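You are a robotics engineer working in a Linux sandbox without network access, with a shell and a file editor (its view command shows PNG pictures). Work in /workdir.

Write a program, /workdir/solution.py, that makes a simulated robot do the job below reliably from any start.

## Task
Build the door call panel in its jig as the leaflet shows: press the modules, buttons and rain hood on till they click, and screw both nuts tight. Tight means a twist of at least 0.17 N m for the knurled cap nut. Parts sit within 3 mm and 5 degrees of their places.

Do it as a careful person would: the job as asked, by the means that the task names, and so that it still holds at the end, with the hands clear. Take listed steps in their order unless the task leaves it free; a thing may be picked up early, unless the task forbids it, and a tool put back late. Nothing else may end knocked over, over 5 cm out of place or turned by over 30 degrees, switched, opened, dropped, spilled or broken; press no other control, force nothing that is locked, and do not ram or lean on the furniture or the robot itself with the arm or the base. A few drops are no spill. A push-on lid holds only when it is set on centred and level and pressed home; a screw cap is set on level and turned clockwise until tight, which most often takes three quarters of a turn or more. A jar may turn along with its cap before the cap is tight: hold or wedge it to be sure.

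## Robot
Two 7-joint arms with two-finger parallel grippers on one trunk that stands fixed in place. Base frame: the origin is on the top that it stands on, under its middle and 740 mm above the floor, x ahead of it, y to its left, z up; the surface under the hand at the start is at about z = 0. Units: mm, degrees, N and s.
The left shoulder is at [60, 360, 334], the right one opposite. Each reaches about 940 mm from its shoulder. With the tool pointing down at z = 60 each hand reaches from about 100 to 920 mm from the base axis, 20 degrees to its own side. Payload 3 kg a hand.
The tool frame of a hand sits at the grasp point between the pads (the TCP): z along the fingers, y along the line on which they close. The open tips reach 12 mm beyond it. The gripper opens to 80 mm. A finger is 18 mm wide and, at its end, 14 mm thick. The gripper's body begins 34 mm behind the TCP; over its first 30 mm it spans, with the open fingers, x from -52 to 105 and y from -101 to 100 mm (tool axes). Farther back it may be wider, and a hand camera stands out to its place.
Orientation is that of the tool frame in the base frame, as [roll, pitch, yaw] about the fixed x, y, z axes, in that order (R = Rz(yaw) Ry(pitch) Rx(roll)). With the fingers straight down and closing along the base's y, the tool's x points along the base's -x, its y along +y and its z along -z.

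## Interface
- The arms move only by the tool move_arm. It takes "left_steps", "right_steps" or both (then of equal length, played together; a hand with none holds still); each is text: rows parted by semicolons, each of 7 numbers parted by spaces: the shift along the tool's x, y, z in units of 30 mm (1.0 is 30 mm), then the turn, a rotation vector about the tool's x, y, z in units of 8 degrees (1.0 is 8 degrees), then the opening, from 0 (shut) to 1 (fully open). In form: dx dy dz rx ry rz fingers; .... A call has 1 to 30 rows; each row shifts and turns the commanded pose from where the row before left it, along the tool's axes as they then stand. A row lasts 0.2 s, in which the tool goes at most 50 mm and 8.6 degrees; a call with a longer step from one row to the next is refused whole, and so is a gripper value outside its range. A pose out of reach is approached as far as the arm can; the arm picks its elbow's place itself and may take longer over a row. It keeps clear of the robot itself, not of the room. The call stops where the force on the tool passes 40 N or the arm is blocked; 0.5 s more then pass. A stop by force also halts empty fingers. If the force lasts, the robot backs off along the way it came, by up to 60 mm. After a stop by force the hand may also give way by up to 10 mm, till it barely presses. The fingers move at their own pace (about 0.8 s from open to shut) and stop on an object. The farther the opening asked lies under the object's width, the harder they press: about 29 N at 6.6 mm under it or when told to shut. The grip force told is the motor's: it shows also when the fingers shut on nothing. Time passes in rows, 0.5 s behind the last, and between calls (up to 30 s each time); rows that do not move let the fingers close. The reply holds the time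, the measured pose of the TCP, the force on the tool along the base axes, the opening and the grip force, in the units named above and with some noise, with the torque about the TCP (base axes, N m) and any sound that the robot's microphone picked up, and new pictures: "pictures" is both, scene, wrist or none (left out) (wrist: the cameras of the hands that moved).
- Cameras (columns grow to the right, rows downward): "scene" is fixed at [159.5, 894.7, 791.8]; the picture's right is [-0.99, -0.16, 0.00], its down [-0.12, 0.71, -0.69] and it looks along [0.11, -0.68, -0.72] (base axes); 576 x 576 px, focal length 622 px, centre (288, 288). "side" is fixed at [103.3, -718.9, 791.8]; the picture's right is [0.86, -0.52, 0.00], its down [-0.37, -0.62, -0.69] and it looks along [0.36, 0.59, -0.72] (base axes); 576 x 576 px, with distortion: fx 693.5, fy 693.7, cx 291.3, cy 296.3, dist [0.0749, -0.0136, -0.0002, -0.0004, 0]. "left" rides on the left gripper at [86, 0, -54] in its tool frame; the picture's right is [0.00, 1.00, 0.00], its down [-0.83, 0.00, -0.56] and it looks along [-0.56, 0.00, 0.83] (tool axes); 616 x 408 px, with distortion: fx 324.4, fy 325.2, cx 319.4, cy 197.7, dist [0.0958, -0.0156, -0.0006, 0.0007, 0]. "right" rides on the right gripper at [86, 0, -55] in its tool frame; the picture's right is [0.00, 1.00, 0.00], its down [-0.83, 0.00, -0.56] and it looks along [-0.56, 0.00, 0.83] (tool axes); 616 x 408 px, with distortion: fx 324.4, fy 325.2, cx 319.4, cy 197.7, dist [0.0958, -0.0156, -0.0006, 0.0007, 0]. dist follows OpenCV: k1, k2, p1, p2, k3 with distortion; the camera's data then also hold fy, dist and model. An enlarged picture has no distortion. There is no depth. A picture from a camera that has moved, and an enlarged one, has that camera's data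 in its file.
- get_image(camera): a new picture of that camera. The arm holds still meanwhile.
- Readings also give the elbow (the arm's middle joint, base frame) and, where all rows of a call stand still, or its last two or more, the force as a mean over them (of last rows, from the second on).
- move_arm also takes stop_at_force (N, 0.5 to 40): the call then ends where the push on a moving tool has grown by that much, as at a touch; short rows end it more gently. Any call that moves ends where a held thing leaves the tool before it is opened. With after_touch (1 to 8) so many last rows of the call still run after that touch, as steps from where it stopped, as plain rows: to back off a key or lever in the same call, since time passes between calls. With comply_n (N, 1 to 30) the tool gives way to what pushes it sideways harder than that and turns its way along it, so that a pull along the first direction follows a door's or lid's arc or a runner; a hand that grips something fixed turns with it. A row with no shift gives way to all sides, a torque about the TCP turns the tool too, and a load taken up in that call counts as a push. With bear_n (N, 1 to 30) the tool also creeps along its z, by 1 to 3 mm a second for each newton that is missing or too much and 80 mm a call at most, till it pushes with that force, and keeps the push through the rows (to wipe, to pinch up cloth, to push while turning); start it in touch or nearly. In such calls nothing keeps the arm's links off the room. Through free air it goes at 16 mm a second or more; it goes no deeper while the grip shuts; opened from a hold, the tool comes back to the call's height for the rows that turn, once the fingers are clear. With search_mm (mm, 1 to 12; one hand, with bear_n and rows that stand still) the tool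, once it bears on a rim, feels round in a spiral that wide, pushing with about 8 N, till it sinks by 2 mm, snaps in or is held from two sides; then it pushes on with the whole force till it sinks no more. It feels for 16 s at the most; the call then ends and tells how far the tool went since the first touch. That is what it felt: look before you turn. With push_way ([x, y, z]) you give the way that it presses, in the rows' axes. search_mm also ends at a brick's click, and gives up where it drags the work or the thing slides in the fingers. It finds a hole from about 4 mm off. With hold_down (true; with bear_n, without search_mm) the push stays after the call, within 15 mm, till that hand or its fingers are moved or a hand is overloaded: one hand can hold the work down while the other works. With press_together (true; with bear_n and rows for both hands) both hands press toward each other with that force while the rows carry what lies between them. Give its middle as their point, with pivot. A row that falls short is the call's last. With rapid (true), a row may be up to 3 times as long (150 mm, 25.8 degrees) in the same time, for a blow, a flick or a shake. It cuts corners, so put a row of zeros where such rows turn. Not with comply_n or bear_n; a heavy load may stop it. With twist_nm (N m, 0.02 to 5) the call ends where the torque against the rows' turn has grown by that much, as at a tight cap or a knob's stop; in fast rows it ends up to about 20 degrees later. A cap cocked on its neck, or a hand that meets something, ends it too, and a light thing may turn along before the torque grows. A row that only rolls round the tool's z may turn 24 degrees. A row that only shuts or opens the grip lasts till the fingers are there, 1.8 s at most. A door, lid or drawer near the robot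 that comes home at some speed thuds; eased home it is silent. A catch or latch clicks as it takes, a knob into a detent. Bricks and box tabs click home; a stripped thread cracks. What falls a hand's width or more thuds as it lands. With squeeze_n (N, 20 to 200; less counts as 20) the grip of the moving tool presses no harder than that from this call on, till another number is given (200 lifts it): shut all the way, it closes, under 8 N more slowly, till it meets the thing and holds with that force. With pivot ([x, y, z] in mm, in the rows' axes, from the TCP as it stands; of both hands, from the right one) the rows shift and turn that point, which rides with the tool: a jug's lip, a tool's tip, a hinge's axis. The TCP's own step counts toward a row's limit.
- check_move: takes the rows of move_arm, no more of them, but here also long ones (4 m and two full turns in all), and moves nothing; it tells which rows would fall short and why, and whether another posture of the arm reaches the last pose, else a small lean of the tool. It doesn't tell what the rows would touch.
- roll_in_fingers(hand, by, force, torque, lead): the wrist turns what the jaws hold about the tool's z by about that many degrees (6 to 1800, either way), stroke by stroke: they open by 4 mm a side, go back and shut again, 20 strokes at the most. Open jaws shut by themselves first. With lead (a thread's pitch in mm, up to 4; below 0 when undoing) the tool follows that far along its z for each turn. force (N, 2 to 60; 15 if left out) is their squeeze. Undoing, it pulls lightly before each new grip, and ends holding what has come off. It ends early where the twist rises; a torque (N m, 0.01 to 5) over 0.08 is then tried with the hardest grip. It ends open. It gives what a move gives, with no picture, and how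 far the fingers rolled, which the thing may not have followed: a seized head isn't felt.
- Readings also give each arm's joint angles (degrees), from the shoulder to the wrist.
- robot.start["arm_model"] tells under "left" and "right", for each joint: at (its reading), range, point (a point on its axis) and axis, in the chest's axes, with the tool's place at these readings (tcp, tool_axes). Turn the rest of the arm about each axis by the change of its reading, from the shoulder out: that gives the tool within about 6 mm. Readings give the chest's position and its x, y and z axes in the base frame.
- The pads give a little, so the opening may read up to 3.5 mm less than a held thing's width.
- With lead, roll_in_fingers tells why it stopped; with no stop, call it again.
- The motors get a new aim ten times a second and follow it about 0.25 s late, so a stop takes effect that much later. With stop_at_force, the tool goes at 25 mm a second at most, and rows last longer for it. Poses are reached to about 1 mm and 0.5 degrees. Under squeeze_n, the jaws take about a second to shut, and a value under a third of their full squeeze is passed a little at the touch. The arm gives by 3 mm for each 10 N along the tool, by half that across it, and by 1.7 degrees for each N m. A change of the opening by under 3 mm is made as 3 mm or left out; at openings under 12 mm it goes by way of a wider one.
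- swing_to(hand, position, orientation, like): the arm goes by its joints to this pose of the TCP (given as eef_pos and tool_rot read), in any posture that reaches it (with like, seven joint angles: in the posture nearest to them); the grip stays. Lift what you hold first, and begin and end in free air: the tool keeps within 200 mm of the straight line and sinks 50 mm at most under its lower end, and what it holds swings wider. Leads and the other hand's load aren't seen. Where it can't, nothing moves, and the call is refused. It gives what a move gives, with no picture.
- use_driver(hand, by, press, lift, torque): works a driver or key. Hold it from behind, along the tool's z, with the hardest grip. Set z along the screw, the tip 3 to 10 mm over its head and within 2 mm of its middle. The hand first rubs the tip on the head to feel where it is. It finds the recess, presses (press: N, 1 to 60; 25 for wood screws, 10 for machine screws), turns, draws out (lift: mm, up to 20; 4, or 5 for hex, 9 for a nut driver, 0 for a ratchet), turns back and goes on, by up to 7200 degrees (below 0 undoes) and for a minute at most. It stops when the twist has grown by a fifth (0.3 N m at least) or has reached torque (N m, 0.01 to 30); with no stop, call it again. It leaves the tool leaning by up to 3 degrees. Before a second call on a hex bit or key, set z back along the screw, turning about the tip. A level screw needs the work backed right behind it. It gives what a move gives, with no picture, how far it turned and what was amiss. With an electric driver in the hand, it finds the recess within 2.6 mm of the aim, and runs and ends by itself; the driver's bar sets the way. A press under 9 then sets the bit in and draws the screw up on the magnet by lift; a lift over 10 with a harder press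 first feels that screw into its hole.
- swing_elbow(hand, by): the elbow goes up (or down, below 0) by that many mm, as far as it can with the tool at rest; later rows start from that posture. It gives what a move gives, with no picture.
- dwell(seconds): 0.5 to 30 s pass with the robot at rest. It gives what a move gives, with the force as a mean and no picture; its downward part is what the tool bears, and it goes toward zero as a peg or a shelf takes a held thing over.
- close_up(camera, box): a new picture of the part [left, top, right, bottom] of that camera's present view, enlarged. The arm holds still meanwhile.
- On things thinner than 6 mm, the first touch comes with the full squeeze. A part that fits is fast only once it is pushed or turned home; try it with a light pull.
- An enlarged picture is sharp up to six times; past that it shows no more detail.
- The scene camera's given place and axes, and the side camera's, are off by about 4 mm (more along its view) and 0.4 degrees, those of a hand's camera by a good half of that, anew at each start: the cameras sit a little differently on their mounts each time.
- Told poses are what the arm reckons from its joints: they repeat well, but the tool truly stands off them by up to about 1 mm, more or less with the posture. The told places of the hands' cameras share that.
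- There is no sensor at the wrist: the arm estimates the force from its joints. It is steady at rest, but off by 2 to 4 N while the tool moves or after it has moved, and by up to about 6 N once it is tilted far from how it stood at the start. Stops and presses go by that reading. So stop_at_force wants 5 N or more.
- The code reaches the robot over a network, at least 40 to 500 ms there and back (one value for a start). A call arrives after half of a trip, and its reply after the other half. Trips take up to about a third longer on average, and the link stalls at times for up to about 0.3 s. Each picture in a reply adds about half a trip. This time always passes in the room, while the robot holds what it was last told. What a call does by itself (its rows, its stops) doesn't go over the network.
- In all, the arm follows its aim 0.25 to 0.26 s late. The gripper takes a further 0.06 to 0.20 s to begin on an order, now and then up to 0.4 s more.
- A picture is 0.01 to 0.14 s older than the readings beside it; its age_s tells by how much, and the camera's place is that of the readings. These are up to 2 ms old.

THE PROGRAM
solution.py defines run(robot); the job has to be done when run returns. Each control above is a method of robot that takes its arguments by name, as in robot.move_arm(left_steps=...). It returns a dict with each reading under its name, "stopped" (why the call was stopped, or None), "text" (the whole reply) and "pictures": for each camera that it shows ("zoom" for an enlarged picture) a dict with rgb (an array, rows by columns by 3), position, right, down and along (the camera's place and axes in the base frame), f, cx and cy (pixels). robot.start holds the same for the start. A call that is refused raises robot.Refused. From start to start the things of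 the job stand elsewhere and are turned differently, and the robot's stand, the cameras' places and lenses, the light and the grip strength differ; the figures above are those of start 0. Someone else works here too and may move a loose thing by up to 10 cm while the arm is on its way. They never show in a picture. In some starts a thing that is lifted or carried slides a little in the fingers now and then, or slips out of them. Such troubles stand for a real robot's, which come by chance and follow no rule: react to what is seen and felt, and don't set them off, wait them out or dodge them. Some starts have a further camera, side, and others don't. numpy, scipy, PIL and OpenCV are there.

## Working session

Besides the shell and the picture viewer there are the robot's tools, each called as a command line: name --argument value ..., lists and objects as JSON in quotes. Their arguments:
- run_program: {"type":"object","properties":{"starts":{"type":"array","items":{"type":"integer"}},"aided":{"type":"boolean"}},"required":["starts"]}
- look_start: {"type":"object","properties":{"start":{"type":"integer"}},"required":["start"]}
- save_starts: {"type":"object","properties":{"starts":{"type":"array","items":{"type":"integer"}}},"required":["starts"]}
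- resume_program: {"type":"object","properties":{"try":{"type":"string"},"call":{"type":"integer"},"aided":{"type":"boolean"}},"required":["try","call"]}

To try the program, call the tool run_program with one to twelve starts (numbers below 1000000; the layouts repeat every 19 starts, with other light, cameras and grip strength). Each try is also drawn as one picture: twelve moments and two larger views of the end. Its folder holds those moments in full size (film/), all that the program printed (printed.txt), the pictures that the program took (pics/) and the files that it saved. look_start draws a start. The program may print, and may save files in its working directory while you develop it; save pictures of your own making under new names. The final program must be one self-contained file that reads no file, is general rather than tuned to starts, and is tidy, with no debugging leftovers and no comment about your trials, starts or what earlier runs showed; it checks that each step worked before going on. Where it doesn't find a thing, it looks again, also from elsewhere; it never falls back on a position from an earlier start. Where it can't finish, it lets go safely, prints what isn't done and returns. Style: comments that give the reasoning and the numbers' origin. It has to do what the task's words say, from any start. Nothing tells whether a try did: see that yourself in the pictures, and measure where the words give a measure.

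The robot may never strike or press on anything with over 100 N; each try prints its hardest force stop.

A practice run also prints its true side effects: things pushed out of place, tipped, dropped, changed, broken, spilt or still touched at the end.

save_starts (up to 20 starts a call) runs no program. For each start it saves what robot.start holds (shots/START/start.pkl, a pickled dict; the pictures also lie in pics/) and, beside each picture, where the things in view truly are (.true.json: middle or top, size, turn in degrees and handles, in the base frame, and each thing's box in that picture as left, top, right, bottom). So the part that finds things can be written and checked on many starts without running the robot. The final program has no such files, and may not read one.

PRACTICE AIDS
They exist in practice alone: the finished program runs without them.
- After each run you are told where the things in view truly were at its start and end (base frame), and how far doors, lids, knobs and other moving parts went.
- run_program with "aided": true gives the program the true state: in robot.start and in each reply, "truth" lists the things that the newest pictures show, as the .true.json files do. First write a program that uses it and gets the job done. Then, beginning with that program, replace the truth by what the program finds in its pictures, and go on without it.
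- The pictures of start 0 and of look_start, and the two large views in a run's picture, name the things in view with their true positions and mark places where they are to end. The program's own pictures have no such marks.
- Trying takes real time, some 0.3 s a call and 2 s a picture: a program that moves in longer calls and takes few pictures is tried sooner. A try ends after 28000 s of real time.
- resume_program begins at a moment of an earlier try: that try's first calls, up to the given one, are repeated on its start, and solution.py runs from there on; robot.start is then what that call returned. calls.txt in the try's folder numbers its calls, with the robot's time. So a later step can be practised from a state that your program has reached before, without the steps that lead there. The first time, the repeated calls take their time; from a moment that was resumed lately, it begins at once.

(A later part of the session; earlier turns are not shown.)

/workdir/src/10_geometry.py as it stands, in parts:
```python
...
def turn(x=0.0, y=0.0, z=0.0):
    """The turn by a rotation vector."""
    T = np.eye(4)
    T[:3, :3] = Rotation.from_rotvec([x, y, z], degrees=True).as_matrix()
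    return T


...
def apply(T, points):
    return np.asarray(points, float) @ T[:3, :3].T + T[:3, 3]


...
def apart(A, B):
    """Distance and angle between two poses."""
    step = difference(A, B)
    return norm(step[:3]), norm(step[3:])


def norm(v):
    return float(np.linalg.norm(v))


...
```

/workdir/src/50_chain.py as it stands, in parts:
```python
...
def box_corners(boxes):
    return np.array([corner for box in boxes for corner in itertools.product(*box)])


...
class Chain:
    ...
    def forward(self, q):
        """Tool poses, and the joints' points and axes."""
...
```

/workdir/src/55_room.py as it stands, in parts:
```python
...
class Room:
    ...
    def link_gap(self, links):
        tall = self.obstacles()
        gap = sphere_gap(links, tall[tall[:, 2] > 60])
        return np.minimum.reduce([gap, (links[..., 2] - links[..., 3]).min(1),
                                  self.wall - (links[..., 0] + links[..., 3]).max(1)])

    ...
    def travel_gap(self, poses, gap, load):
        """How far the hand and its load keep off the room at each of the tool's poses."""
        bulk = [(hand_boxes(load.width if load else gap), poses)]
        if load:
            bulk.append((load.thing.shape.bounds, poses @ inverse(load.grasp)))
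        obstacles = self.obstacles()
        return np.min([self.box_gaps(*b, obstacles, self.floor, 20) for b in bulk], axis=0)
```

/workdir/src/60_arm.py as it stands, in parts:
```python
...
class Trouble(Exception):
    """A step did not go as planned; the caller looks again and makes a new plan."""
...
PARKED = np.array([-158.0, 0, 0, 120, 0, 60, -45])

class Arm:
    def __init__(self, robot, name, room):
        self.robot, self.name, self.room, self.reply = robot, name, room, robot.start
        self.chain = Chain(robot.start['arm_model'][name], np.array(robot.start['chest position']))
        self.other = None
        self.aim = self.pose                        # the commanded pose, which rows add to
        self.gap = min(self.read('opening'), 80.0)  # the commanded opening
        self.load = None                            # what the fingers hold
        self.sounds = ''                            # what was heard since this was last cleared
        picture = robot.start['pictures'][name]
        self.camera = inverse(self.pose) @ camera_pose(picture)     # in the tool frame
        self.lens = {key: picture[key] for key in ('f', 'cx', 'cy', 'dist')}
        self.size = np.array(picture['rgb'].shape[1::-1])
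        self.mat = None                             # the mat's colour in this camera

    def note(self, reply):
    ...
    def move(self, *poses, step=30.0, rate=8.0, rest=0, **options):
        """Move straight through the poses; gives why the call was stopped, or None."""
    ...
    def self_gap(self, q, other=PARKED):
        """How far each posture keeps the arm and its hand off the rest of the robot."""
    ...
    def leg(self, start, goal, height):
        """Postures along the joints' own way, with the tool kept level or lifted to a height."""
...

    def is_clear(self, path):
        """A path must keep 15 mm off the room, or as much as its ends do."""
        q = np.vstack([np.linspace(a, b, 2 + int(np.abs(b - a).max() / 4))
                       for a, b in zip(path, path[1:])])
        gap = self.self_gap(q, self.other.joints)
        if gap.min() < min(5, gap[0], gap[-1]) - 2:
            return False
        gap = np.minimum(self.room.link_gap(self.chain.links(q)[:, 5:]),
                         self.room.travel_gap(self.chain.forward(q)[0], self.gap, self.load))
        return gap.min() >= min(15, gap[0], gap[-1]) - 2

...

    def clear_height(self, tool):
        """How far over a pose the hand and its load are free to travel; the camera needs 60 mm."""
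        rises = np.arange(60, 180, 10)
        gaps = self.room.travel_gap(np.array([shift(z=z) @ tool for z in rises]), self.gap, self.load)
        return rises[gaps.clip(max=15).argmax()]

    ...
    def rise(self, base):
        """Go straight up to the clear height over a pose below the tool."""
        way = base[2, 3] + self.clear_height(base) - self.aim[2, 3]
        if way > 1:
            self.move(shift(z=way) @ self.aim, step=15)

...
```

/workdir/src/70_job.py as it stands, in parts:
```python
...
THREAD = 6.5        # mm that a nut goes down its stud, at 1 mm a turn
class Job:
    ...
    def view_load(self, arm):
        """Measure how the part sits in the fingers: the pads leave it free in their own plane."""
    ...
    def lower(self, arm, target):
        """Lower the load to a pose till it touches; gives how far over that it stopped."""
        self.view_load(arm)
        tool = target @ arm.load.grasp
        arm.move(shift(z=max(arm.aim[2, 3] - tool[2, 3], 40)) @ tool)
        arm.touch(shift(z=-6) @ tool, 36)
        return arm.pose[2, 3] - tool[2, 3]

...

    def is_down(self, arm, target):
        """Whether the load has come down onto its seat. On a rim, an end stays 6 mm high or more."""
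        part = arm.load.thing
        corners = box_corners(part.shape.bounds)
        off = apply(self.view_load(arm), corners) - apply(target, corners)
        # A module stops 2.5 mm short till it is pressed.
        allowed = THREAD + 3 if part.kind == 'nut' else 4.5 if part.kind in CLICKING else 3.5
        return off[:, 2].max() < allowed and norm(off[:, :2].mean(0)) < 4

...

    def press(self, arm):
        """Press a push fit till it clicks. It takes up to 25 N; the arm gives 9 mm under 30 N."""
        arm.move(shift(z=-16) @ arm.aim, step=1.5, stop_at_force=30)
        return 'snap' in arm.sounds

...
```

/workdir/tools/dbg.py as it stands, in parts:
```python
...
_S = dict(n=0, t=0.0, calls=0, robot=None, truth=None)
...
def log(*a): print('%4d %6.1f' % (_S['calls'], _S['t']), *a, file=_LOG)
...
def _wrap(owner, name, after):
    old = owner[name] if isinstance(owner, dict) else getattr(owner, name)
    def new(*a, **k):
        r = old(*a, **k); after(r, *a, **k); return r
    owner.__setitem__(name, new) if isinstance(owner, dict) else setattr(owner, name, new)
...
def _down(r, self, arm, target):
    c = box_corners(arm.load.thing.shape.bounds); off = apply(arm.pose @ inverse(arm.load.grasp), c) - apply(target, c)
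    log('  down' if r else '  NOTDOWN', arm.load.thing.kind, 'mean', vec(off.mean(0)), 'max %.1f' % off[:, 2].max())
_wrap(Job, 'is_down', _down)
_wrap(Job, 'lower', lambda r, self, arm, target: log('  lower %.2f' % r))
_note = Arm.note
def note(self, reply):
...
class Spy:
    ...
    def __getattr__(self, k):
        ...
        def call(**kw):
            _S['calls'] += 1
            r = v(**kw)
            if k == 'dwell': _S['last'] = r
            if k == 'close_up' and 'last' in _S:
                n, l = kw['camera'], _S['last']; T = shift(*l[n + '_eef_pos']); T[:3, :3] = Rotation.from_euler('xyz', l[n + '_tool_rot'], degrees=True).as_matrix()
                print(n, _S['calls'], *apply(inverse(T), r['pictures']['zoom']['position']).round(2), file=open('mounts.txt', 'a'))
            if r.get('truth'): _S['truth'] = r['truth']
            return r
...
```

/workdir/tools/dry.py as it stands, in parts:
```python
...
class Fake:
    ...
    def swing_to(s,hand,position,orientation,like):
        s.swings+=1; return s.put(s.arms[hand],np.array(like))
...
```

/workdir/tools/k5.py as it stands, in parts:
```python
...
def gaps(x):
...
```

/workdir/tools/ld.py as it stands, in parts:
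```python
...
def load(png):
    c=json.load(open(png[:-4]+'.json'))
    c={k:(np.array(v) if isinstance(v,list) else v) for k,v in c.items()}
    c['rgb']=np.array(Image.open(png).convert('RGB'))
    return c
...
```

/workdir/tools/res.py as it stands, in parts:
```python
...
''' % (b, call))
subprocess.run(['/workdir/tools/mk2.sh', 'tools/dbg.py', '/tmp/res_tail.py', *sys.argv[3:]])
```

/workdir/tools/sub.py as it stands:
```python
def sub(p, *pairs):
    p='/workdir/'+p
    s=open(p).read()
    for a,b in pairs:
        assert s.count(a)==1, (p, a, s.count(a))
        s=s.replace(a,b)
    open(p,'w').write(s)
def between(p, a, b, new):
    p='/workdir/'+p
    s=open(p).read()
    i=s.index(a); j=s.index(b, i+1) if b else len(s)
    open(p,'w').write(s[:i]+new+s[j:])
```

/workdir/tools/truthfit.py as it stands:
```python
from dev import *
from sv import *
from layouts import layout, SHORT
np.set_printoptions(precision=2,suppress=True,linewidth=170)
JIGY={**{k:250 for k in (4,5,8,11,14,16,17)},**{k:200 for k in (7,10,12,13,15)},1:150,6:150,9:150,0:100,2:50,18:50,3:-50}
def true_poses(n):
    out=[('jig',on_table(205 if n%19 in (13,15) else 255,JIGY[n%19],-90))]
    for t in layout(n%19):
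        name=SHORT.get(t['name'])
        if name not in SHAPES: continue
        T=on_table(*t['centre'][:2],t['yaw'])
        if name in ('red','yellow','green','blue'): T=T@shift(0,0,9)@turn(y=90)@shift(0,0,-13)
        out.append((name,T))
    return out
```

```bash
cd /workdir; python3 - <<'EOF'
import sys; sys.path.insert(0,'tools')
from sub import sub, between
between('src/60_arm.py','    def is_clear(','    def clear_height(','''    def gaps(self, q):
        """Per posture: how far it keeps off the rest of the robot, and off the room."""
        links = self.room.link_gap(self.chain.links(q)[:, 5:])
        hand = self.room.travel_gap(self.chain.forward(q)[0], self.gap, self.load)
        return np.c_[self.self_gap(q, self.other.joints), np.minimum(links, hand)]

    def plain_route(self, start, goal, needed):
        """A path that goes up, across and down, as low as possible; None if there is none."""
        # A detour leads over the middle of the table, or close round the arm's own base.
        vias = [np.r_[j1, j2, 0, j4, 0, j6, (start[6] + goal[6]) / 2]
                for j2, j4, j6 in ((-5, 150, 35), (-30, 140, 70))
                for j1 in ((start[0] + goal[0]) / 2, 30)]
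        for height in (0, 110, 150, 220, 300, 380):
            for stops in [[start, goal]] + [[start, via, goal] for via in vias if height > 110]:
                legs = [self.leg(a, b, height) for a, b in zip(stops, stops[1:])]
                if None not in legs and (self.gaps(divided(sum(legs, []), 4)) >= needed).all():
                    return sum(legs, [])
        return None

    def random_route(self, start, goal, needed):
        """Grow clear paths from both ends toward random postures, till both reach the same one."""
        trees, spread = ([[start]], [[goal]]), np.array([25, 20, 8, 20, 25, 25, 60])
        for _ in range(300):
            target = start + self.rng.random() * (goal - start) + self.rng.normal(0, spread)
            target = target.clip(self.chain.low + 6, self.chain.high - 6)
            arrived = []
            for tree in trees:
                path = min(tree, key=lambda path: norm((path[-1] - target) / spread))
                q = divided([path[-1], target], 4)
                clear = (self.gaps(q) >= needed).all(1)
                if clear.all() or clear.argmin() > 4:
                    tree.append([*path, target if clear.all() else q[clear.argmin() - 2]])
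                arrived.append(clear.all())
            if all(arrived):
                return divided(trees[0][-1] + trees[1][-1][::-1], 45)
        return None

    def travel(self, goal, pose=None):
        """Swing to a posture along a clear route, and end at the pose given for it."""
        if goal is not PARKED and np.abs(self.other.joints - PARKED).max() > 10:
            self.other.travel(PARKED)
        for route in (self.plain_route, self.random_route, self.random_route):
            # A path keeps 5 mm off the robot and 15 mm off the room, or as much as its ends do.
            needed = np.minimum(self.gaps(np.array([self.joints, goal])).min(0), (5, 15)) - 2
            path = route(self.joints, goal, needed)
            if path is not None:
                with contextlib.suppress(self.robot.Refused):
                    return self.swing_along(path, pose)
        raise Trouble(f'the {self.name} arm has no clear way')

    def swing_along(self, path, pose):
        for q in path:
            if np.abs(q - self.joints).max() < 2:
                continue
            # The arm's model is good to some mm only, so the very last pose is told exactly.
            last = pose is not None and np.abs(q - path[-1]).max() < 2
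            T = pose if last else self.chain.forward(q)[0][0]
            angles = Rotation.from_matrix(T[:3, :3]).as_euler('xyz', degrees=True)
            reply = self.robot.swing_to(hand=self.name, position=T[:3, 3].tolist(),
                                        orientation=angles.tolist(), like=q.tolist())
            self.aim = T
            self.note(reply)
            if reply['stopped'] or apart(T, self.pose)[0] > 4:
                self.aim = self.pose
                raise Trouble(f'the {self.name} arm stopped on its way: {reply["stopped"]}')
        if pose is not None and max(apart(self.aim, pose)) > 0.1:
            self.move(pose)

''')
sub('src/60_arm.py',
 ("""

class Arm:""","""

def divided(path, step):
    \"\"\"A path of postures with more put in, so that no joint turns by over a step at a time.\"\"\"
    return np.vstack([np.linspace(a, b, 2 + int(np.abs(b - a).max() / step))
                      for a, b in zip(path, path[1:])])


class Arm:"""),
 ("""        self.other = None
""","""        self.other, self.rng = None, np.random.default_rng(0)
"""))
between('src/70_job.py','    def is_down(','    def press(','''    def height_over(self, arm, target):
        """How far the load's highest end stands over its seat; infinite if it is beside it."""
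        corners = box_corners(arm.load.thing.shape.bounds)
        off = apply(self.view_load(arm), corners) - apply(target, corners)
        return off[:, 2].max() if norm(off[:, :2].mean(0)) < 5 else np.inf

    def insert(self, arm, target):
        """Bring the load down onto its seat, and feel for that where the load hangs on a rim."""
        part = arm.load.thing
        # A module goes in to 2.5 mm over its seat; it hangs at 4 mm on its header's chamfer and at
        # 7 mm on its top. An end of a long part hangs at 6 mm or more.
        allowed = THREAD + 3 if part.kind == 'nut' else 3.5
        for attempt in range(3):
            self.lower(arm, target)
            height = self.height_over(arm, target)
            if part.kind == 'camera' and height > 6.3 and (part.tries < 3 or attempt):
                # Its top is square but its socket is oblong, so it may be a quarter turn off. Both
                # ways get a plain try first, as feeling round would push it off the header.
                arm.load = arm.load._replace(grasp=turn(z=-90) @ arm.load.grasp)
                self.origin = self.origin @ turn(z=90)
                break
            if allowed < height < 15:
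                arm.move(rest=4, bear_n=8, search_mm=2 + attempt, push_way=list(-arm.aim[2, :3]))
                height = self.height_over(arm, target)
            if height <= allowed:
                part.pose, part.score, part.seated, arm.load = target, 1.0, True, None
                return
            arm.rise(target @ arm.load.grasp)
        raise Trouble(f'the {part.kind} does not go onto its seat')

''')
sub('tools/dbg.py',
 ("log('  down' if r else '  NOTDOWN', arm","log('  down' if r < 3.5 else '  HIGH', arm"),("_wrap(Job, 'is_down', _down)","_wrap(Job, 'height_over', _down)"),
 ("""            r = v(**kw)
""","""            try: r = v(**kw)
            except self._r.Refused as e:
                log('REFUSED', k, str(e)[:100], np.round(kw.get('like', 0), 0), 'from', _S.get('q', {}).get(kw.get('hand')), 'other', _S.get('q', {}).get({'left': 'right', 'right': 'left'}.get(kw.get('hand')))); raise
            if 'left_joint angles' in r: _S['q'] = {n: np.round(r[n + '_joint angles']) for n in ('left', 'right')}
"""),
 ("_note = Arm.note","_wrap(Arm, 'random_route', lambda r, self, a, b, n: log('  random_route', self.name, None if r is None else len(r), a.round(), b.round(), n))\n_note = Arm.note"))
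EOF
cd tools; export OMP_NUM_THREADS=1 OPENBLAS_NUM_THREADS=1; (python3 dry.py 0 1 2 3 4 5 6 7 8 > /tmp/d1.txt 2>&1 &) ; timeout 560 python3 dry.py 18 17 16 15 14 13 12 11 10 9 > /tmp/d2.txt 2>&1; cat /tmp/d1.txt /tmp/d2.txt
```

```text
0 T28 sw185 blu r 11.3 w30 l-30/45>(110,100) | blu r 1.8 w30 l0/0 !!carry: the right arm stopped on its way: None
1 T40 sw286 boa l 6.4 w11 l30/30 | fas r 1.1 w48 l-15/-15 !!carry: the right arm stopped on its way: None
2 T34 sw221 gre r 5.5 w30 l45/-30>(510,-280) !!carry: the right arm stopped on its way: None | blu r 9.9 w30 l0/0>(500,-373) | hoo r 1.1 w55 l-15/-15 !!pick: the right arm cannot reach down there
3 T65 sw232 gre l 10.9 w25 l0/0>(97,-160) | blu l 10.0 w30 l45/-30>(390,-140) !!carry: the left arm stopped on its way: None | blu l 10.0 w30 l45/-30>(390,-140) !!carry: the left arm stopped on its way: None | blu l 10.0 w30 l45/-30>(390,-140) | hoo r 2.7 w55 l15/15 !!seat: the right arm cannot reach down there | hoo r 2.7 w55 l-15/-15 !!pick: the right arm cannot reach down there | hoo r 4.1 w55 l15/15 !!pick: the right arm cannot reach down there | hoo r 4.2 w55 l15/15 !!seat: the right arm cannot reach down there | hoo r 4.2 w55 l-15/-15 !!pick: the right arm cannot reach down there | hood FAILED
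4 T92 sw262 boa l 9.1 w11 l-30/-30 !!pick: the left arm cannot reach down there | boa l 9.1 w11 l30/30 !!pick: the left arm cannot reach down there | boa l 10.2 w28 l30/30>(610,40) | cam r 5.2 w29 l-15/-15 | spe r 4.0 w30 l-30/-30 !!carry: the right arm stopped on its way: None | spe r 4.0 w30 l30/30 !!carry: the right arm stopped on its way: None | spe r 5.5 w30 l-30/-30 !!carry: the right arm stopped on its way: None | spe r 5.5 w30 l30/30 !!carry: the right arm stopped on its way: None | spe r 7.0 w30 l-30/-30 !!carry: the right arm stopped on its way: None | spe r 7.0 w30 l30/30 !!carry: the right arm stopped on its way: None | speaker FAILED | yel r 5.1 w30 l-30/45>(470,-60) !!carry: the right arm stopped on its way: None | blu r 9.1 w30 l-30/45>(110,80) | nut l 14.7 w22 l-15/-15>(270,-20) | nut r 7.8 w22 l0/0 | hoo r 6.1 w3 l0/0
5 T54 sw211 boa l 8.0 w11 l-30/-30 | cam r 5.2 w29 l-15/-15 | red r 13.0 w30 l-15/-15>(476,-10) | red r 9.3 w30 l45/-30>(470,0) | fas l 4.2 w48 l0/0 !!seat: the left arm cannot reach down there | fas l 4.2 w48 l0/0 !!seat: the left arm cannot reach down there | nut r 7.8 w22 l0/0 | hoo r 5.6 w3 l-15/-15
6 T37 sw206 boa l 5.6 w28 l0/0 !!seat: the left arm cannot reach down there | boa l 5.6 w28 l0/0 !!seat: the left arm cannot reach down there | boa l 6.0 w11 l15/15 !!seat: the left arm cannot reach down there | boa l 6.3 w11 l0/0 !!seat: the left arm cannot reach down there | boa l 6.3 w11 l-15/-15 !!seat: the left arm cannot reach down there | boa l 7.1 w28 l0/0 !!seat: the left arm cannot reach down there | board FAILED | blu r 5.6 w30 l-30/45>(490,-320) !!carry: the right arm stopped on its way: None | blu r 5.6 w30 l-30/45>(490,-320) !!carry: the right arm stopped on its way: None
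7 T155 sw267 yel l 9.1 w30 l0/0>(420,-133) | nut r 5.4 w22 l-15/-15 | hoo r 6.0 w2 l0/0 !!carry: the right arm stopped on its way: None | hoo r 6.5 w3 l0/0 !!seat: the right arm stopped on its way: None | hoo r 7.2 w3 l15/15 !!carry: the right arm stopped on its way: None | hoo r 7.5 w2 l0/0 !!carry: the right arm stopped on its way: None | hoo r 7.6 w2 l15/15
8 T46 sw225 cam r 5.2 w29 l-15/-15 | yel l 12.3 w25 l-15/-15>(380,-93) | nut r 7.8 w22 l0/0 | hoo r 5.8 w3 l-15/-15
18 T33 sw206 red r 0.4 w30 l0/0 !!seat: the right arm stopped on its way: None | nut r 4.9 w22 l-15/-15 !!pick: the right arm cannot reach down there | nut r 4.9 w22 l15/15 !!pick: the right arm cannot reach down there | nut r 4.9 w22 l-15/-15 !!pick: the right arm cannot reach down there | nut r 4.9 w22 l15/15 !!pick: the right arm cannot reach down there | nut r 4.9 w22 l15/15 !!pick: the right arm cannot reach down there | nut r 4.9 w22 l-15/-15 !!pick: the right arm cannot reach down there | nut FAILED
17 T116 sw274 boa l 12.6 w28 l30/30>(90,160) | cam r 5.2 w29 l-15/-15 !!carry: the right arm stopped on its way: None | cam r 5.8 w29 l15/15 !!carry: the right arm stopped on its way: None | cam r 6.7 w29 l-15/-15 !!carry: the right arm stopped on its way: None | cam r 7.3 w29 l15/15 !!carry: the right arm stopped on its way: None | cam l 7.5 w29 l30/30 | spe r 4.0 w30 l-30/-30 !!carry: the right arm stopped on its way: None | spe r 4.0 w30 l30/30 !!carry: the right arm stopped on its way: None | spe r 5.5 w30 l-30/-30 !!carry: the right arm stopped on its way: None | spe r 5.5 w30 l30/30 !!carry: the right arm stopped on its way: None | spe r 7.0 w30 l-30/-30 !!carry: the right arm stopped on its way: None | spe r 7.0 w30 l30/30 !!carry: the right arm stopped on its way: None | speaker FAILED | nut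 r 7.9 w22 l0/0 | hoo r 5.9 w3 l-15/-15
16 T69 sw317 cam r 5.2 w29 l-15/-15 | spe r 5.4 w30 l-30/-30 | yel r 0.5 w30 l0/0 !!seat: the right arm stopped on its way: None | gre r 9.6 w25 l0/0>(600,-53) | fas r 1.7 w48 l0/0 !!carry: the right arm stopped on its way: None | nut r 7.8 w22 l0/0 | hoo r 5.6 w3 l-15/-15
15 T111 sw433 boa r 3.5 w28 l0/0 !!carry: the right arm stopped on its way: None | boa r 3.5 w28 l0/0 !!carry: the right arm stopped on its way: None | boa r 3.7 w11 l0/0 !!carry: the right arm stopped on its way: None | boa r 4.2 w11 l0/0 !!carry: the right arm stopped on its way: None | boa r 5.0 w28 l0/0 !!carry: the right arm stopped on its way: None | board FAILED | cam r 5.8 w29 l-15/-15 | spe r 5.2 w30 l-30/-30 !!carry: the right arm stopped on its way: None | spe r 5.2 w30 l30/30 !!carry: the right arm stopped on its way: None | spe r 6.7 w30 l-30/-30 !!carry: the right arm stopped on its way: None | spe r 6.7 w30 l30/30 !!carry: the right arm stopped on its way: None | spe r 8.2 w30 l-30/-30 !!carry: the right arm stopped on its way: None | spe r 8.2 w30 l30/30 !!carry: the right arm stopped on its way: None | speaker FAILED | yel r 16.9 w25 l-15/-15>(79,86) | yel l 11.7 w30 l45/-30>(90,160) | yel r 1.7 w30 l0/0 !!carry: the right arm stopped on its way: None | yel r 1.7 w30 l0/0 !!carry: the right arm stopped on its way: None | yel r 3.2 w30 l0/0 !!carry: the right arm stopped on its way: None | yel r 3.2 w30 l0/0 !!carry: the right arm stopped on its way: None | yellow FAILED | gre l 10.9 w30 l-15/-15>(490,-7) | gre l 7.9 w30 l45/-30>(490,-20) !!carry: the left arm stopped on its way: None | gre l 7.9 w30 l45/-30>(550,-60) !!carry: the left arm stopped on its way: None | gre r 3.5 w30 l0/0 !!carry: the right arm stopped on its way: None | nut r 14.0 w22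 l-15/-15 | hoo r 7.7 w2 l-15/-15 !!seat: the right arm stopped on its way: None | hoo r 9.2 w2 l-15/-15
14 T78 sw280 cam r 5.2 w29 l-15/-15 | spe r 4.0 w30 l30/30 !!carry: the right arm stopped on its way: None | spe r 4.0 w30 l-30/-30 !!carry: the right arm stopped on its way: None | spe r 5.5 w30 l30/30 !!carry: the right arm stopped on its way: None | spe r 5.5 w30 l-30/-30 !!carry: the right arm stopped on its way: None | spe r 7.0 w30 l30/30 !!carry: the right arm stopped on its way: None | speaker FAILED | gre r 7.5 w30 l-30/45>(270,-20) !!pick: the right arm cannot reach down there | gre l 8.0 w30 l-30/45>(270,-20) !!pick: the left arm cannot reach down there | gre r 9.0 w30 l-30/45>(270,-20) !!pick: the right arm cannot reach down there | gre l 9.5 w30 l-30/45>(270,-20) !!pick: the left arm cannot reach down there | gre r 10.5 w30 l-30/45>(270,-20) !!pick: the right arm cannot reach down there | gre l 11.0 w30 l-30/45>(270,-20) !!pick: the left arm cannot reach down there | green FAILED | blu r 0.5 w30 l0/0 !!seat: the right arm stopped on its way: None | nut r 7.7 w22 l0/0 | hoo r 5.6 w3 l-15/-15 !!seat: the right arm stopped on its way: None | hoo r 6.1 w3 l0/0
13 T102 sw199 boa l 10.4 w11 l30/30 !!seat: the left arm cannot reach down there | boa l 10.4 w11 l-30/-30 !!seat: the left arm cannot reach down there | boa l 11.9 w11 l30/30 !!seat: the left arm cannot reach down there | boa l 11.9 w11 l-30/-30 !!seat: the left arm cannot reach down there | boa l 13.4 w11 l30/30 !!seat: the left arm cannot reach down there | boa l 13.4 w11 l-30/-30 !!seat: the left arm cannot reach down there | board FAILED | cam r 5.8 w29 l-15/-15 | spe r 5.5 w30 l-15/-15 | red l 6.5 w30 l45/-30>(570,-280) !!carry: the left arm stopped on its way: None | red l 6.5 w30 l45/-30>(410,-20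) !!carry: the left arm stopped on its way: None | gre r 9.3 w30 l45/-30>(410,-20) | nut r 15.7 w22 l-15/-15 !!pick: the right arm cannot reach down there | nut r 15.7 w22 l-15/-15 !!pick: the right arm cannot reach down there | nut r 15.8 w22 l-15/-15 !!pick: the right arm cannot reach down there | nut r 15.8 w22 l-15/-15 !!pick: the right arm cannot reach down there | nut r 15.8 w22 l-15/-15 !!pick: the right arm cannot reach down there | nut r 15.9 w22 l-15/-15 !!pick: the right arm cannot reach down there | nut FAILED | hoo r 6.4 w2 l-30/-30
```

```bash
cd /workdir; wc -l src/*.py; cat src/60_arm.py
```

```text
   73 src/10_geometry.py
  314 src/20_shapes.py
   48 src/25_colour.py
  193 src/30_fit.py
  126 src/35_search.py
  128 src/50_chain.py
  130 src/55_room.py
  294 src/60_arm.py
  198 src/65_grasp.py
  123 src/68_finder.py
  291 src/70_job.py
 1918 total


# ---------------------------------------------------------------------------------------------
# An arm: rows, swings, routes and its camera
# ---------------------------------------------------------------------------------------------

class Trouble(Exception):
    """A step did not go as planned; the caller looks again and makes a new plan."""


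# A held thing, the tool's pose in its frame, and its width between the pads.
Load = collections.namedtuple('Load', 'thing grasp width')

JAW_ROOM = 8        # how much wider than a part the fingers come and go

# Facing backward, an arm turns the narrow side of its shoulder to the other one's work.
PARKED = np.array([-158.0, 0, 0, 120, 0, 60, -45])


def divided(path, step):
    """A path of postures with more put in, so that no joint turns by over a step at a time."""
    return np.vstack([np.linspace(a, b, 2 + int(np.abs(b - a).max() / step))
                      for a, b in zip(path, path[1:])])


class Arm:
    def __init__(self, robot, name, room):
        self.robot, self.name, self.room, self.reply = robot, name, room, robot.start
        self.chain = Chain(robot.start['arm_model'][name], np.array(robot.start['chest position']))
        self.other, self.rng = None, np.random.default_rng(0)
        self.aim = self.pose                        # the commanded pose, which rows add to
        self.gap = min(self.read('opening'), 80.0)  # the commanded opening
        self.load = None                            # what the fingers hold
        self.sounds = ''                            # what was heard since this was last cleared
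        picture = robot.start['pictures'][name]
        self.camera = inverse(self.pose) @ camera_pose(picture)     # in the tool frame
        self.lens = {key: picture[key] for key in ('f', 'cx', 'cy', 'dist')}
        self.size = np.array(picture['rgb'].shape[1::-1])
        self.mat = None                             # the mat's colour in this camera

    def note(self, reply):
        self.reply = self.other.reply = reply
        self.sounds += ''.join(line for line in reply['text'].splitlines() if line.startswith('heard'))
        # A held thing reads up to 3.5 mm narrower than it is.
        if self.load and self.read('opening') < self.load.width - 5:
            thing, self.load, self.aim = self.load.thing, None, self.pose
            thing.lose(self.pose[:3, 3])
            raise Trouble(f'the {thing.kind} slipped out of the fingers')

    def read(self, key):
        return self.reply[f'{self.name}_{key}']

    @property
    def pose(self):
        T = shift(*self.read('eef_pos'))
        T[:3, :3] = Rotation.from_euler('xyz', self.read('tool_rot'), degrees=True).as_matrix()
        return T

    @property
    def joints(self):
        return np.array(self.read('joint angles'))

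    # -- straight moves --

    def rows(self, poses, step, rate, rest=0):
        """Rows that lead from the commanded pose through the poses, then stand still."""
        rows, A = [], self.aim
        for B in poses:
            way, angle = apart(A, B)
            n = max(1, math.ceil(way / step), math.ceil(angle / rate))
            part = difference(A, B) / n
            for _ in range(n):
                D = inverse(A) @ nudge(A, part)
                rows.append([*D[:3, 3] / 30, *rotvec(D) / 8])
                A = A @ D
        rows = [' '.join(f'{v:.5f}' for v in [*row, self.gap / 80])
                for row in rows + [[0] * 6] * rest]
        return [{f'{self.name}_steps': '; '.join(rows[i:i + 30])} for i in range(0, len(rows), 30)]

    def can(self, *poses):
        """Whether the robot's own check lets the tool pass through these poses from here."""
        return 'fall short' not in self.robot.check_move(**self.rows(poses, 2000, 90)[0])['text']

    def move(self, *poses, step=30.0, rate=8.0, rest=0, **options):
        """Move straight through the poses; gives why the call was stopped, or None."""
        for steps in self.rows(poses, step, rate, rest):
            self.note(self.robot.move_arm(**steps, **options))
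            short = 'out of reach' in self.reply['text']
            if short or self.reply['stopped']:
                self.aim = self.pose
                return self.reply['stopped'] or 'out of reach'
        self.aim = self.pose if 'bear_n' in options else [self.aim, *poses][-1]
        return None

    def touch(self, tool, slow):
        """Move to a pose till something is felt, the last mm at 10 mm/s; tells whether it was.

        The force reads up to 4 N off in motion; the arm's lag adds 8 N to the 8 N that stop it.
        """
        return bool(self.move(shift(z=slow) @ tool, step=10, stop_at_force=8)
                    or self.move(tool, step=2, stop_at_force=8))

    def grip(self, gap, **options):
        if gap != self.gap:
            self.gap = min(gap, 80.0)
            self.move(rest=1, **options)

    # -- postures and routes --

    def body(self, other=PARKED):
        """The rest of the robot as this arm's obstacles, with the other arm in a posture."""
        axes = [arm.chain.shoulder[:2] for arm in (self, self.other)]
        # check_move keeps the hand 101 mm off a base's axis and about 15 mm off other links.
        bases = [(*axis, z, 101 if z < 170 else 72) for axis in axes for z in range(20, 300, 20)]
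        # The mast between the bases: a puck and a plate, then a pole that leans backward.
        mast = [(min(0, (100 - z) / 5), 0, z, 42 if z < 100 else 22) for z in range(10, 640, 15)]
        return np.vstack([bases, mast, self.other.chain.links(other)[0] + [0, 0, 0, 13]])

    def self_gap(self, q, other=PARKED):
        """How far each posture keeps the arm and its hand off the rest of the robot."""
        body, links = self.body(other), self.chain.links(q)
        back = np.linalg.inv(self.chain.forward(q)[0])
        near = np.concatenate([np.broadcast_to(body, (len(q), *body.shape)), links[:, :5]], 1)
        local = near[..., :3] @ back[:, :3, :3].transpose(0, 2, 1) + back[:, None, :3, 3]
        hand = (box_distance(hand_boxes(40)[:-1], local) - near[..., 3]).min(1)
        foreign = np.hypot(*(body[:, :2] - self.chain.shoulder[:2]).T) > 1
        return np.minimum.reduce([hand, sphere_gap(links[:, :7], body[foreign]),
                                  sphere_gap(links[:, 8:], body)])

    def postures(self, targets):
        """The best posture for each tool pose, and its cost (infinite where there is none)."""
        best, least = np.zeros((len(targets), 7)), np.full(len(targets), np.inf)
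        for elbow in (0.0, -40.0, 40.0):
            index = np.flatnonzero(least > 1.5)
            if not len(index):
                break
            q, reached = self.chain.natural(targets[index], elbow)
            q, index = q[reached], index[reached]
            if not len(index):
                continue
            gap = np.minimum(self.self_gap(q), self.room.link_gap(self.chain.links(q)[:, 5:]))
            # The arm is stretched when the fourth joint reads about 27.
            slack = np.minimum(self.chain.slack(q), (q[:, 3] - 33) / 2)
            cost = (np.maximum(30 - gap, 0) / 15 + np.maximum(6 - gap, 0) / 2 + np.maximum(12 - slack, 0) / 4
                    + np.maximum(np.abs(q[:, 4]) - 45, 0) / 60 + abs(elbow) / 40)
            cost[(gap < 0) | (slack < 2)] = np.inf
            better = cost < least[index]
            best[index[better]], least[index[better]] = q[better], cost[better]
        return best, least

    def raised(self, q, rise):
        """The posture from which move_arm goes straight down to q, or None."""
        T = self.chain.forward(q)[0]
        for z in np.linspace(0, rise, math.ceil(abs(rise) / 25) + 1)[1:]:
            q, reached = self.chain.solve(shift(z=z) @ T, q, free=True)
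            if not reached[0] or self.chain.slack(q)[0] < 2:
                return None
        return q.reshape(7)

    def leg(self, start, goal, height):
        """Postures along the joints' own way, with the tool kept level or lifted to a height."""
        ends = []
        for q in (start, goal):
            ends.append(self.raised(q, max(height - self.chain.forward(q)[0][0, 2, 3], 0)))
            if ends[-1] is None:
                return None
        n = math.ceil(np.abs(ends[1] - ends[0])[:6].max() / 35 + 0.01)
        q = np.linspace(*ends, n + 1)
        T = self.chain.forward(q)[0]
        T[:, 2, 3] = np.linspace(T[0, 2, 3], T[-1, 2, 3], n + 1)
        level, reached = self.chain.solve(T, q)
        keep = reached & (np.abs(level - q).max(1) < 25) & (self.chain.slack(level) > 2)
        q[keep] = level[keep]
        return [start, *q, goal]

    def gaps(self, q):
        """Per posture: how far it keeps off the rest of the robot, and off the room."""
        links = self.room.link_gap(self.chain.links(q)[:, 5:])
        hand = self.room.travel_gap(self.chain.forward(q)[0], self.gap, self.load)
        return np.c_[self.self_gap(q, self.other.joints), np.minimum(links, hand)]

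    def plain_route(self, start, goal, needed):
        """A path that goes up, across and down, as low as possible; None if there is none."""
        # A detour leads over the middle of the table, or close round the arm's own base.
        vias = [np.r_[j1, j2, 0, j4, 0, j6, (start[6] + goal[6]) / 2]
                for j2, j4, j6 in ((-5, 150, 35), (-30, 140, 70))
                for j1 in ((start[0] + goal[0]) / 2, 30)]
        for height in (0, 110, 150, 220, 300, 380):
            for stops in [[start, goal]] + [[start, via, goal] for via in vias if height > 110]:
                legs = [self.leg(a, b, height) for a, b in zip(stops, stops[1:])]
                if None not in legs and (self.gaps(divided(sum(legs, []), 4)) >= needed).all():
                    return sum(legs, [])
        return None

    def random_route(self, start, goal, needed):
        """Grow clear paths from both ends toward random postures, till both reach the same one."""
        trees, spread = ([[start]], [[goal]]), np.array([25, 20, 8, 20, 25, 25, 60])
        for _ in range(300):
            target = start + self.rng.random() * (goal - start) + self.rng.normal(0, spread)
            target = target.clip(self.chain.low + 6, self.chain.high - 6)
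            arrived = []
            for tree in trees:
                path = min(tree, key=lambda path: norm((path[-1] - target) / spread))
                q = divided([path[-1], target], 4)
                clear = (self.gaps(q) >= needed).all(1)
                if clear.all() or clear.argmin() > 4:
                    tree.append([*path, target if clear.all() else q[clear.argmin() - 2]])
                arrived.append(clear.all())
            if all(arrived):
                return divided(trees[0][-1] + trees[1][-1][::-1], 45)
        return None

    def travel(self, goal, pose=None):
        """Swing to a posture along a clear route, and end at the pose given for it."""
        if goal is not PARKED and np.abs(self.other.joints - PARKED).max() > 10:
            self.other.travel(PARKED)
        for route in (self.plain_route, self.random_route, self.random_route):
            # A path keeps 5 mm off the robot and 15 mm off the room, or as much as its ends do.
            needed = np.minimum(self.gaps(np.array([self.joints, goal])).min(0), (5, 15)) - 2
            path = route(self.joints, goal, needed)
            if path is not None:
                with contextlib.suppress(self.robot.Refused):
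                    return self.swing_along(path, pose)
        raise Trouble(f'the {self.name} arm has no clear way')

    def swing_along(self, path, pose):
        for q in path:
            if np.abs(q - self.joints).max() < 2:
                continue
            # The arm's model is good to some mm only, so the very last pose is told exactly.
            last = pose is not None and np.abs(q - path[-1]).max() < 2
            T = pose if last else self.chain.forward(q)[0][0]
            angles = Rotation.from_matrix(T[:3, :3]).as_euler('xyz', degrees=True)
            reply = self.robot.swing_to(hand=self.name, position=T[:3, 3].tolist(),
                                        orientation=angles.tolist(), like=q.tolist())
            self.aim = T
            self.note(reply)
            if reply['stopped'] or apart(T, self.pose)[0] > 4:
                self.aim = self.pose
                raise Trouble(f'the {self.name} arm stopped on its way: {reply["stopped"]}')
        if pose is not None and max(apart(self.aim, pose)) > 0.1:
            self.move(pose)

    def clear_height(self, tool):
        """How far over a pose the hand and its load are free to travel; the camera needs 60 mm."""
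        rises = np.arange(60, 180, 10)
        gaps = self.room.travel_gap(np.array([shift(z=z) @ tool for z in rises]), self.gap, self.load)
        return rises[gaps.clip(max=15).argmax()]

    def hover(self, tool):
        """Go to a clear height over a pose, in a posture from which the tool can come down to it."""
        (q,), (cost,) = self.postures(tool[None])
        rise = self.clear_height(tool)
        top = self.raised(q, rise) if np.isfinite(cost) else None
        if top is not None:
            self.travel(top, shift(z=rise) @ tool)
        if top is None or not self.can(tool):
            raise Trouble(f'the {self.name} arm cannot reach down there')

    def rise(self, base):
        """Go straight up to the clear height over a pose below the tool."""
        way = base[2, 3] + self.clear_height(base) - self.aim[2, 3]
        if way > 1:
            self.move(shift(z=way) @ self.aim, step=15)

    def let_go(self):
        """Open the fingers a little, and lift them clear."""
        self.load = None
        if self.gap == 0:
            self.grip(self.read('opening') + JAW_ROOM + 0.5)
        self.rise(self.aim)

    # -- the hand's camera --

    def look(self, points=None):
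        """An undistorted picture: the whole view, or enlarged round some points."""
        # The camera's told place strays up to 2 mm from the tool's, so the settled tool's is used.
        self.note(self.robot.dwell(seconds=0.5))
        low, high = np.zeros(2), self.size
        if points is not None:
            p = apply(inverse(self.pose @ self.camera), points)
            xy = p[:, :2] / np.maximum(p[:, 2:], 1)
            r2 = np.square(xy).sum(1, keepdims=True).clip(max=1.5)
            k1, k2 = self.lens['dist'][:2]
            uv = self.lens['f'] * xy * (1 + k1 * r2 + k2 * r2 ** 2) + [self.lens['cx'], self.lens['cy']]
            low, high = uv.min(0).clip(0, self.size), uv.max(0).clip(0, self.size)
        half = np.maximum((high - low) / 2, self.size / 12)      # sharp up to six times
        middle = np.clip((low + high) / 2, half, self.size - half)
        box = [int(v) for v in (*(middle - half), *(middle + half))]
        picture = self.robot.close_up(camera=self.name, box=box)['pictures']['zoom']
        view = View(picture, self.pose @ self.camera, self.mat)
        view.blockers = [(fingers_shape(round(self.read('opening'))), self.pose)]
        view.robot = np.vstack([self.body(self.other.joints), self.chain.links(self.joints)[0, :9]])
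        return view
```

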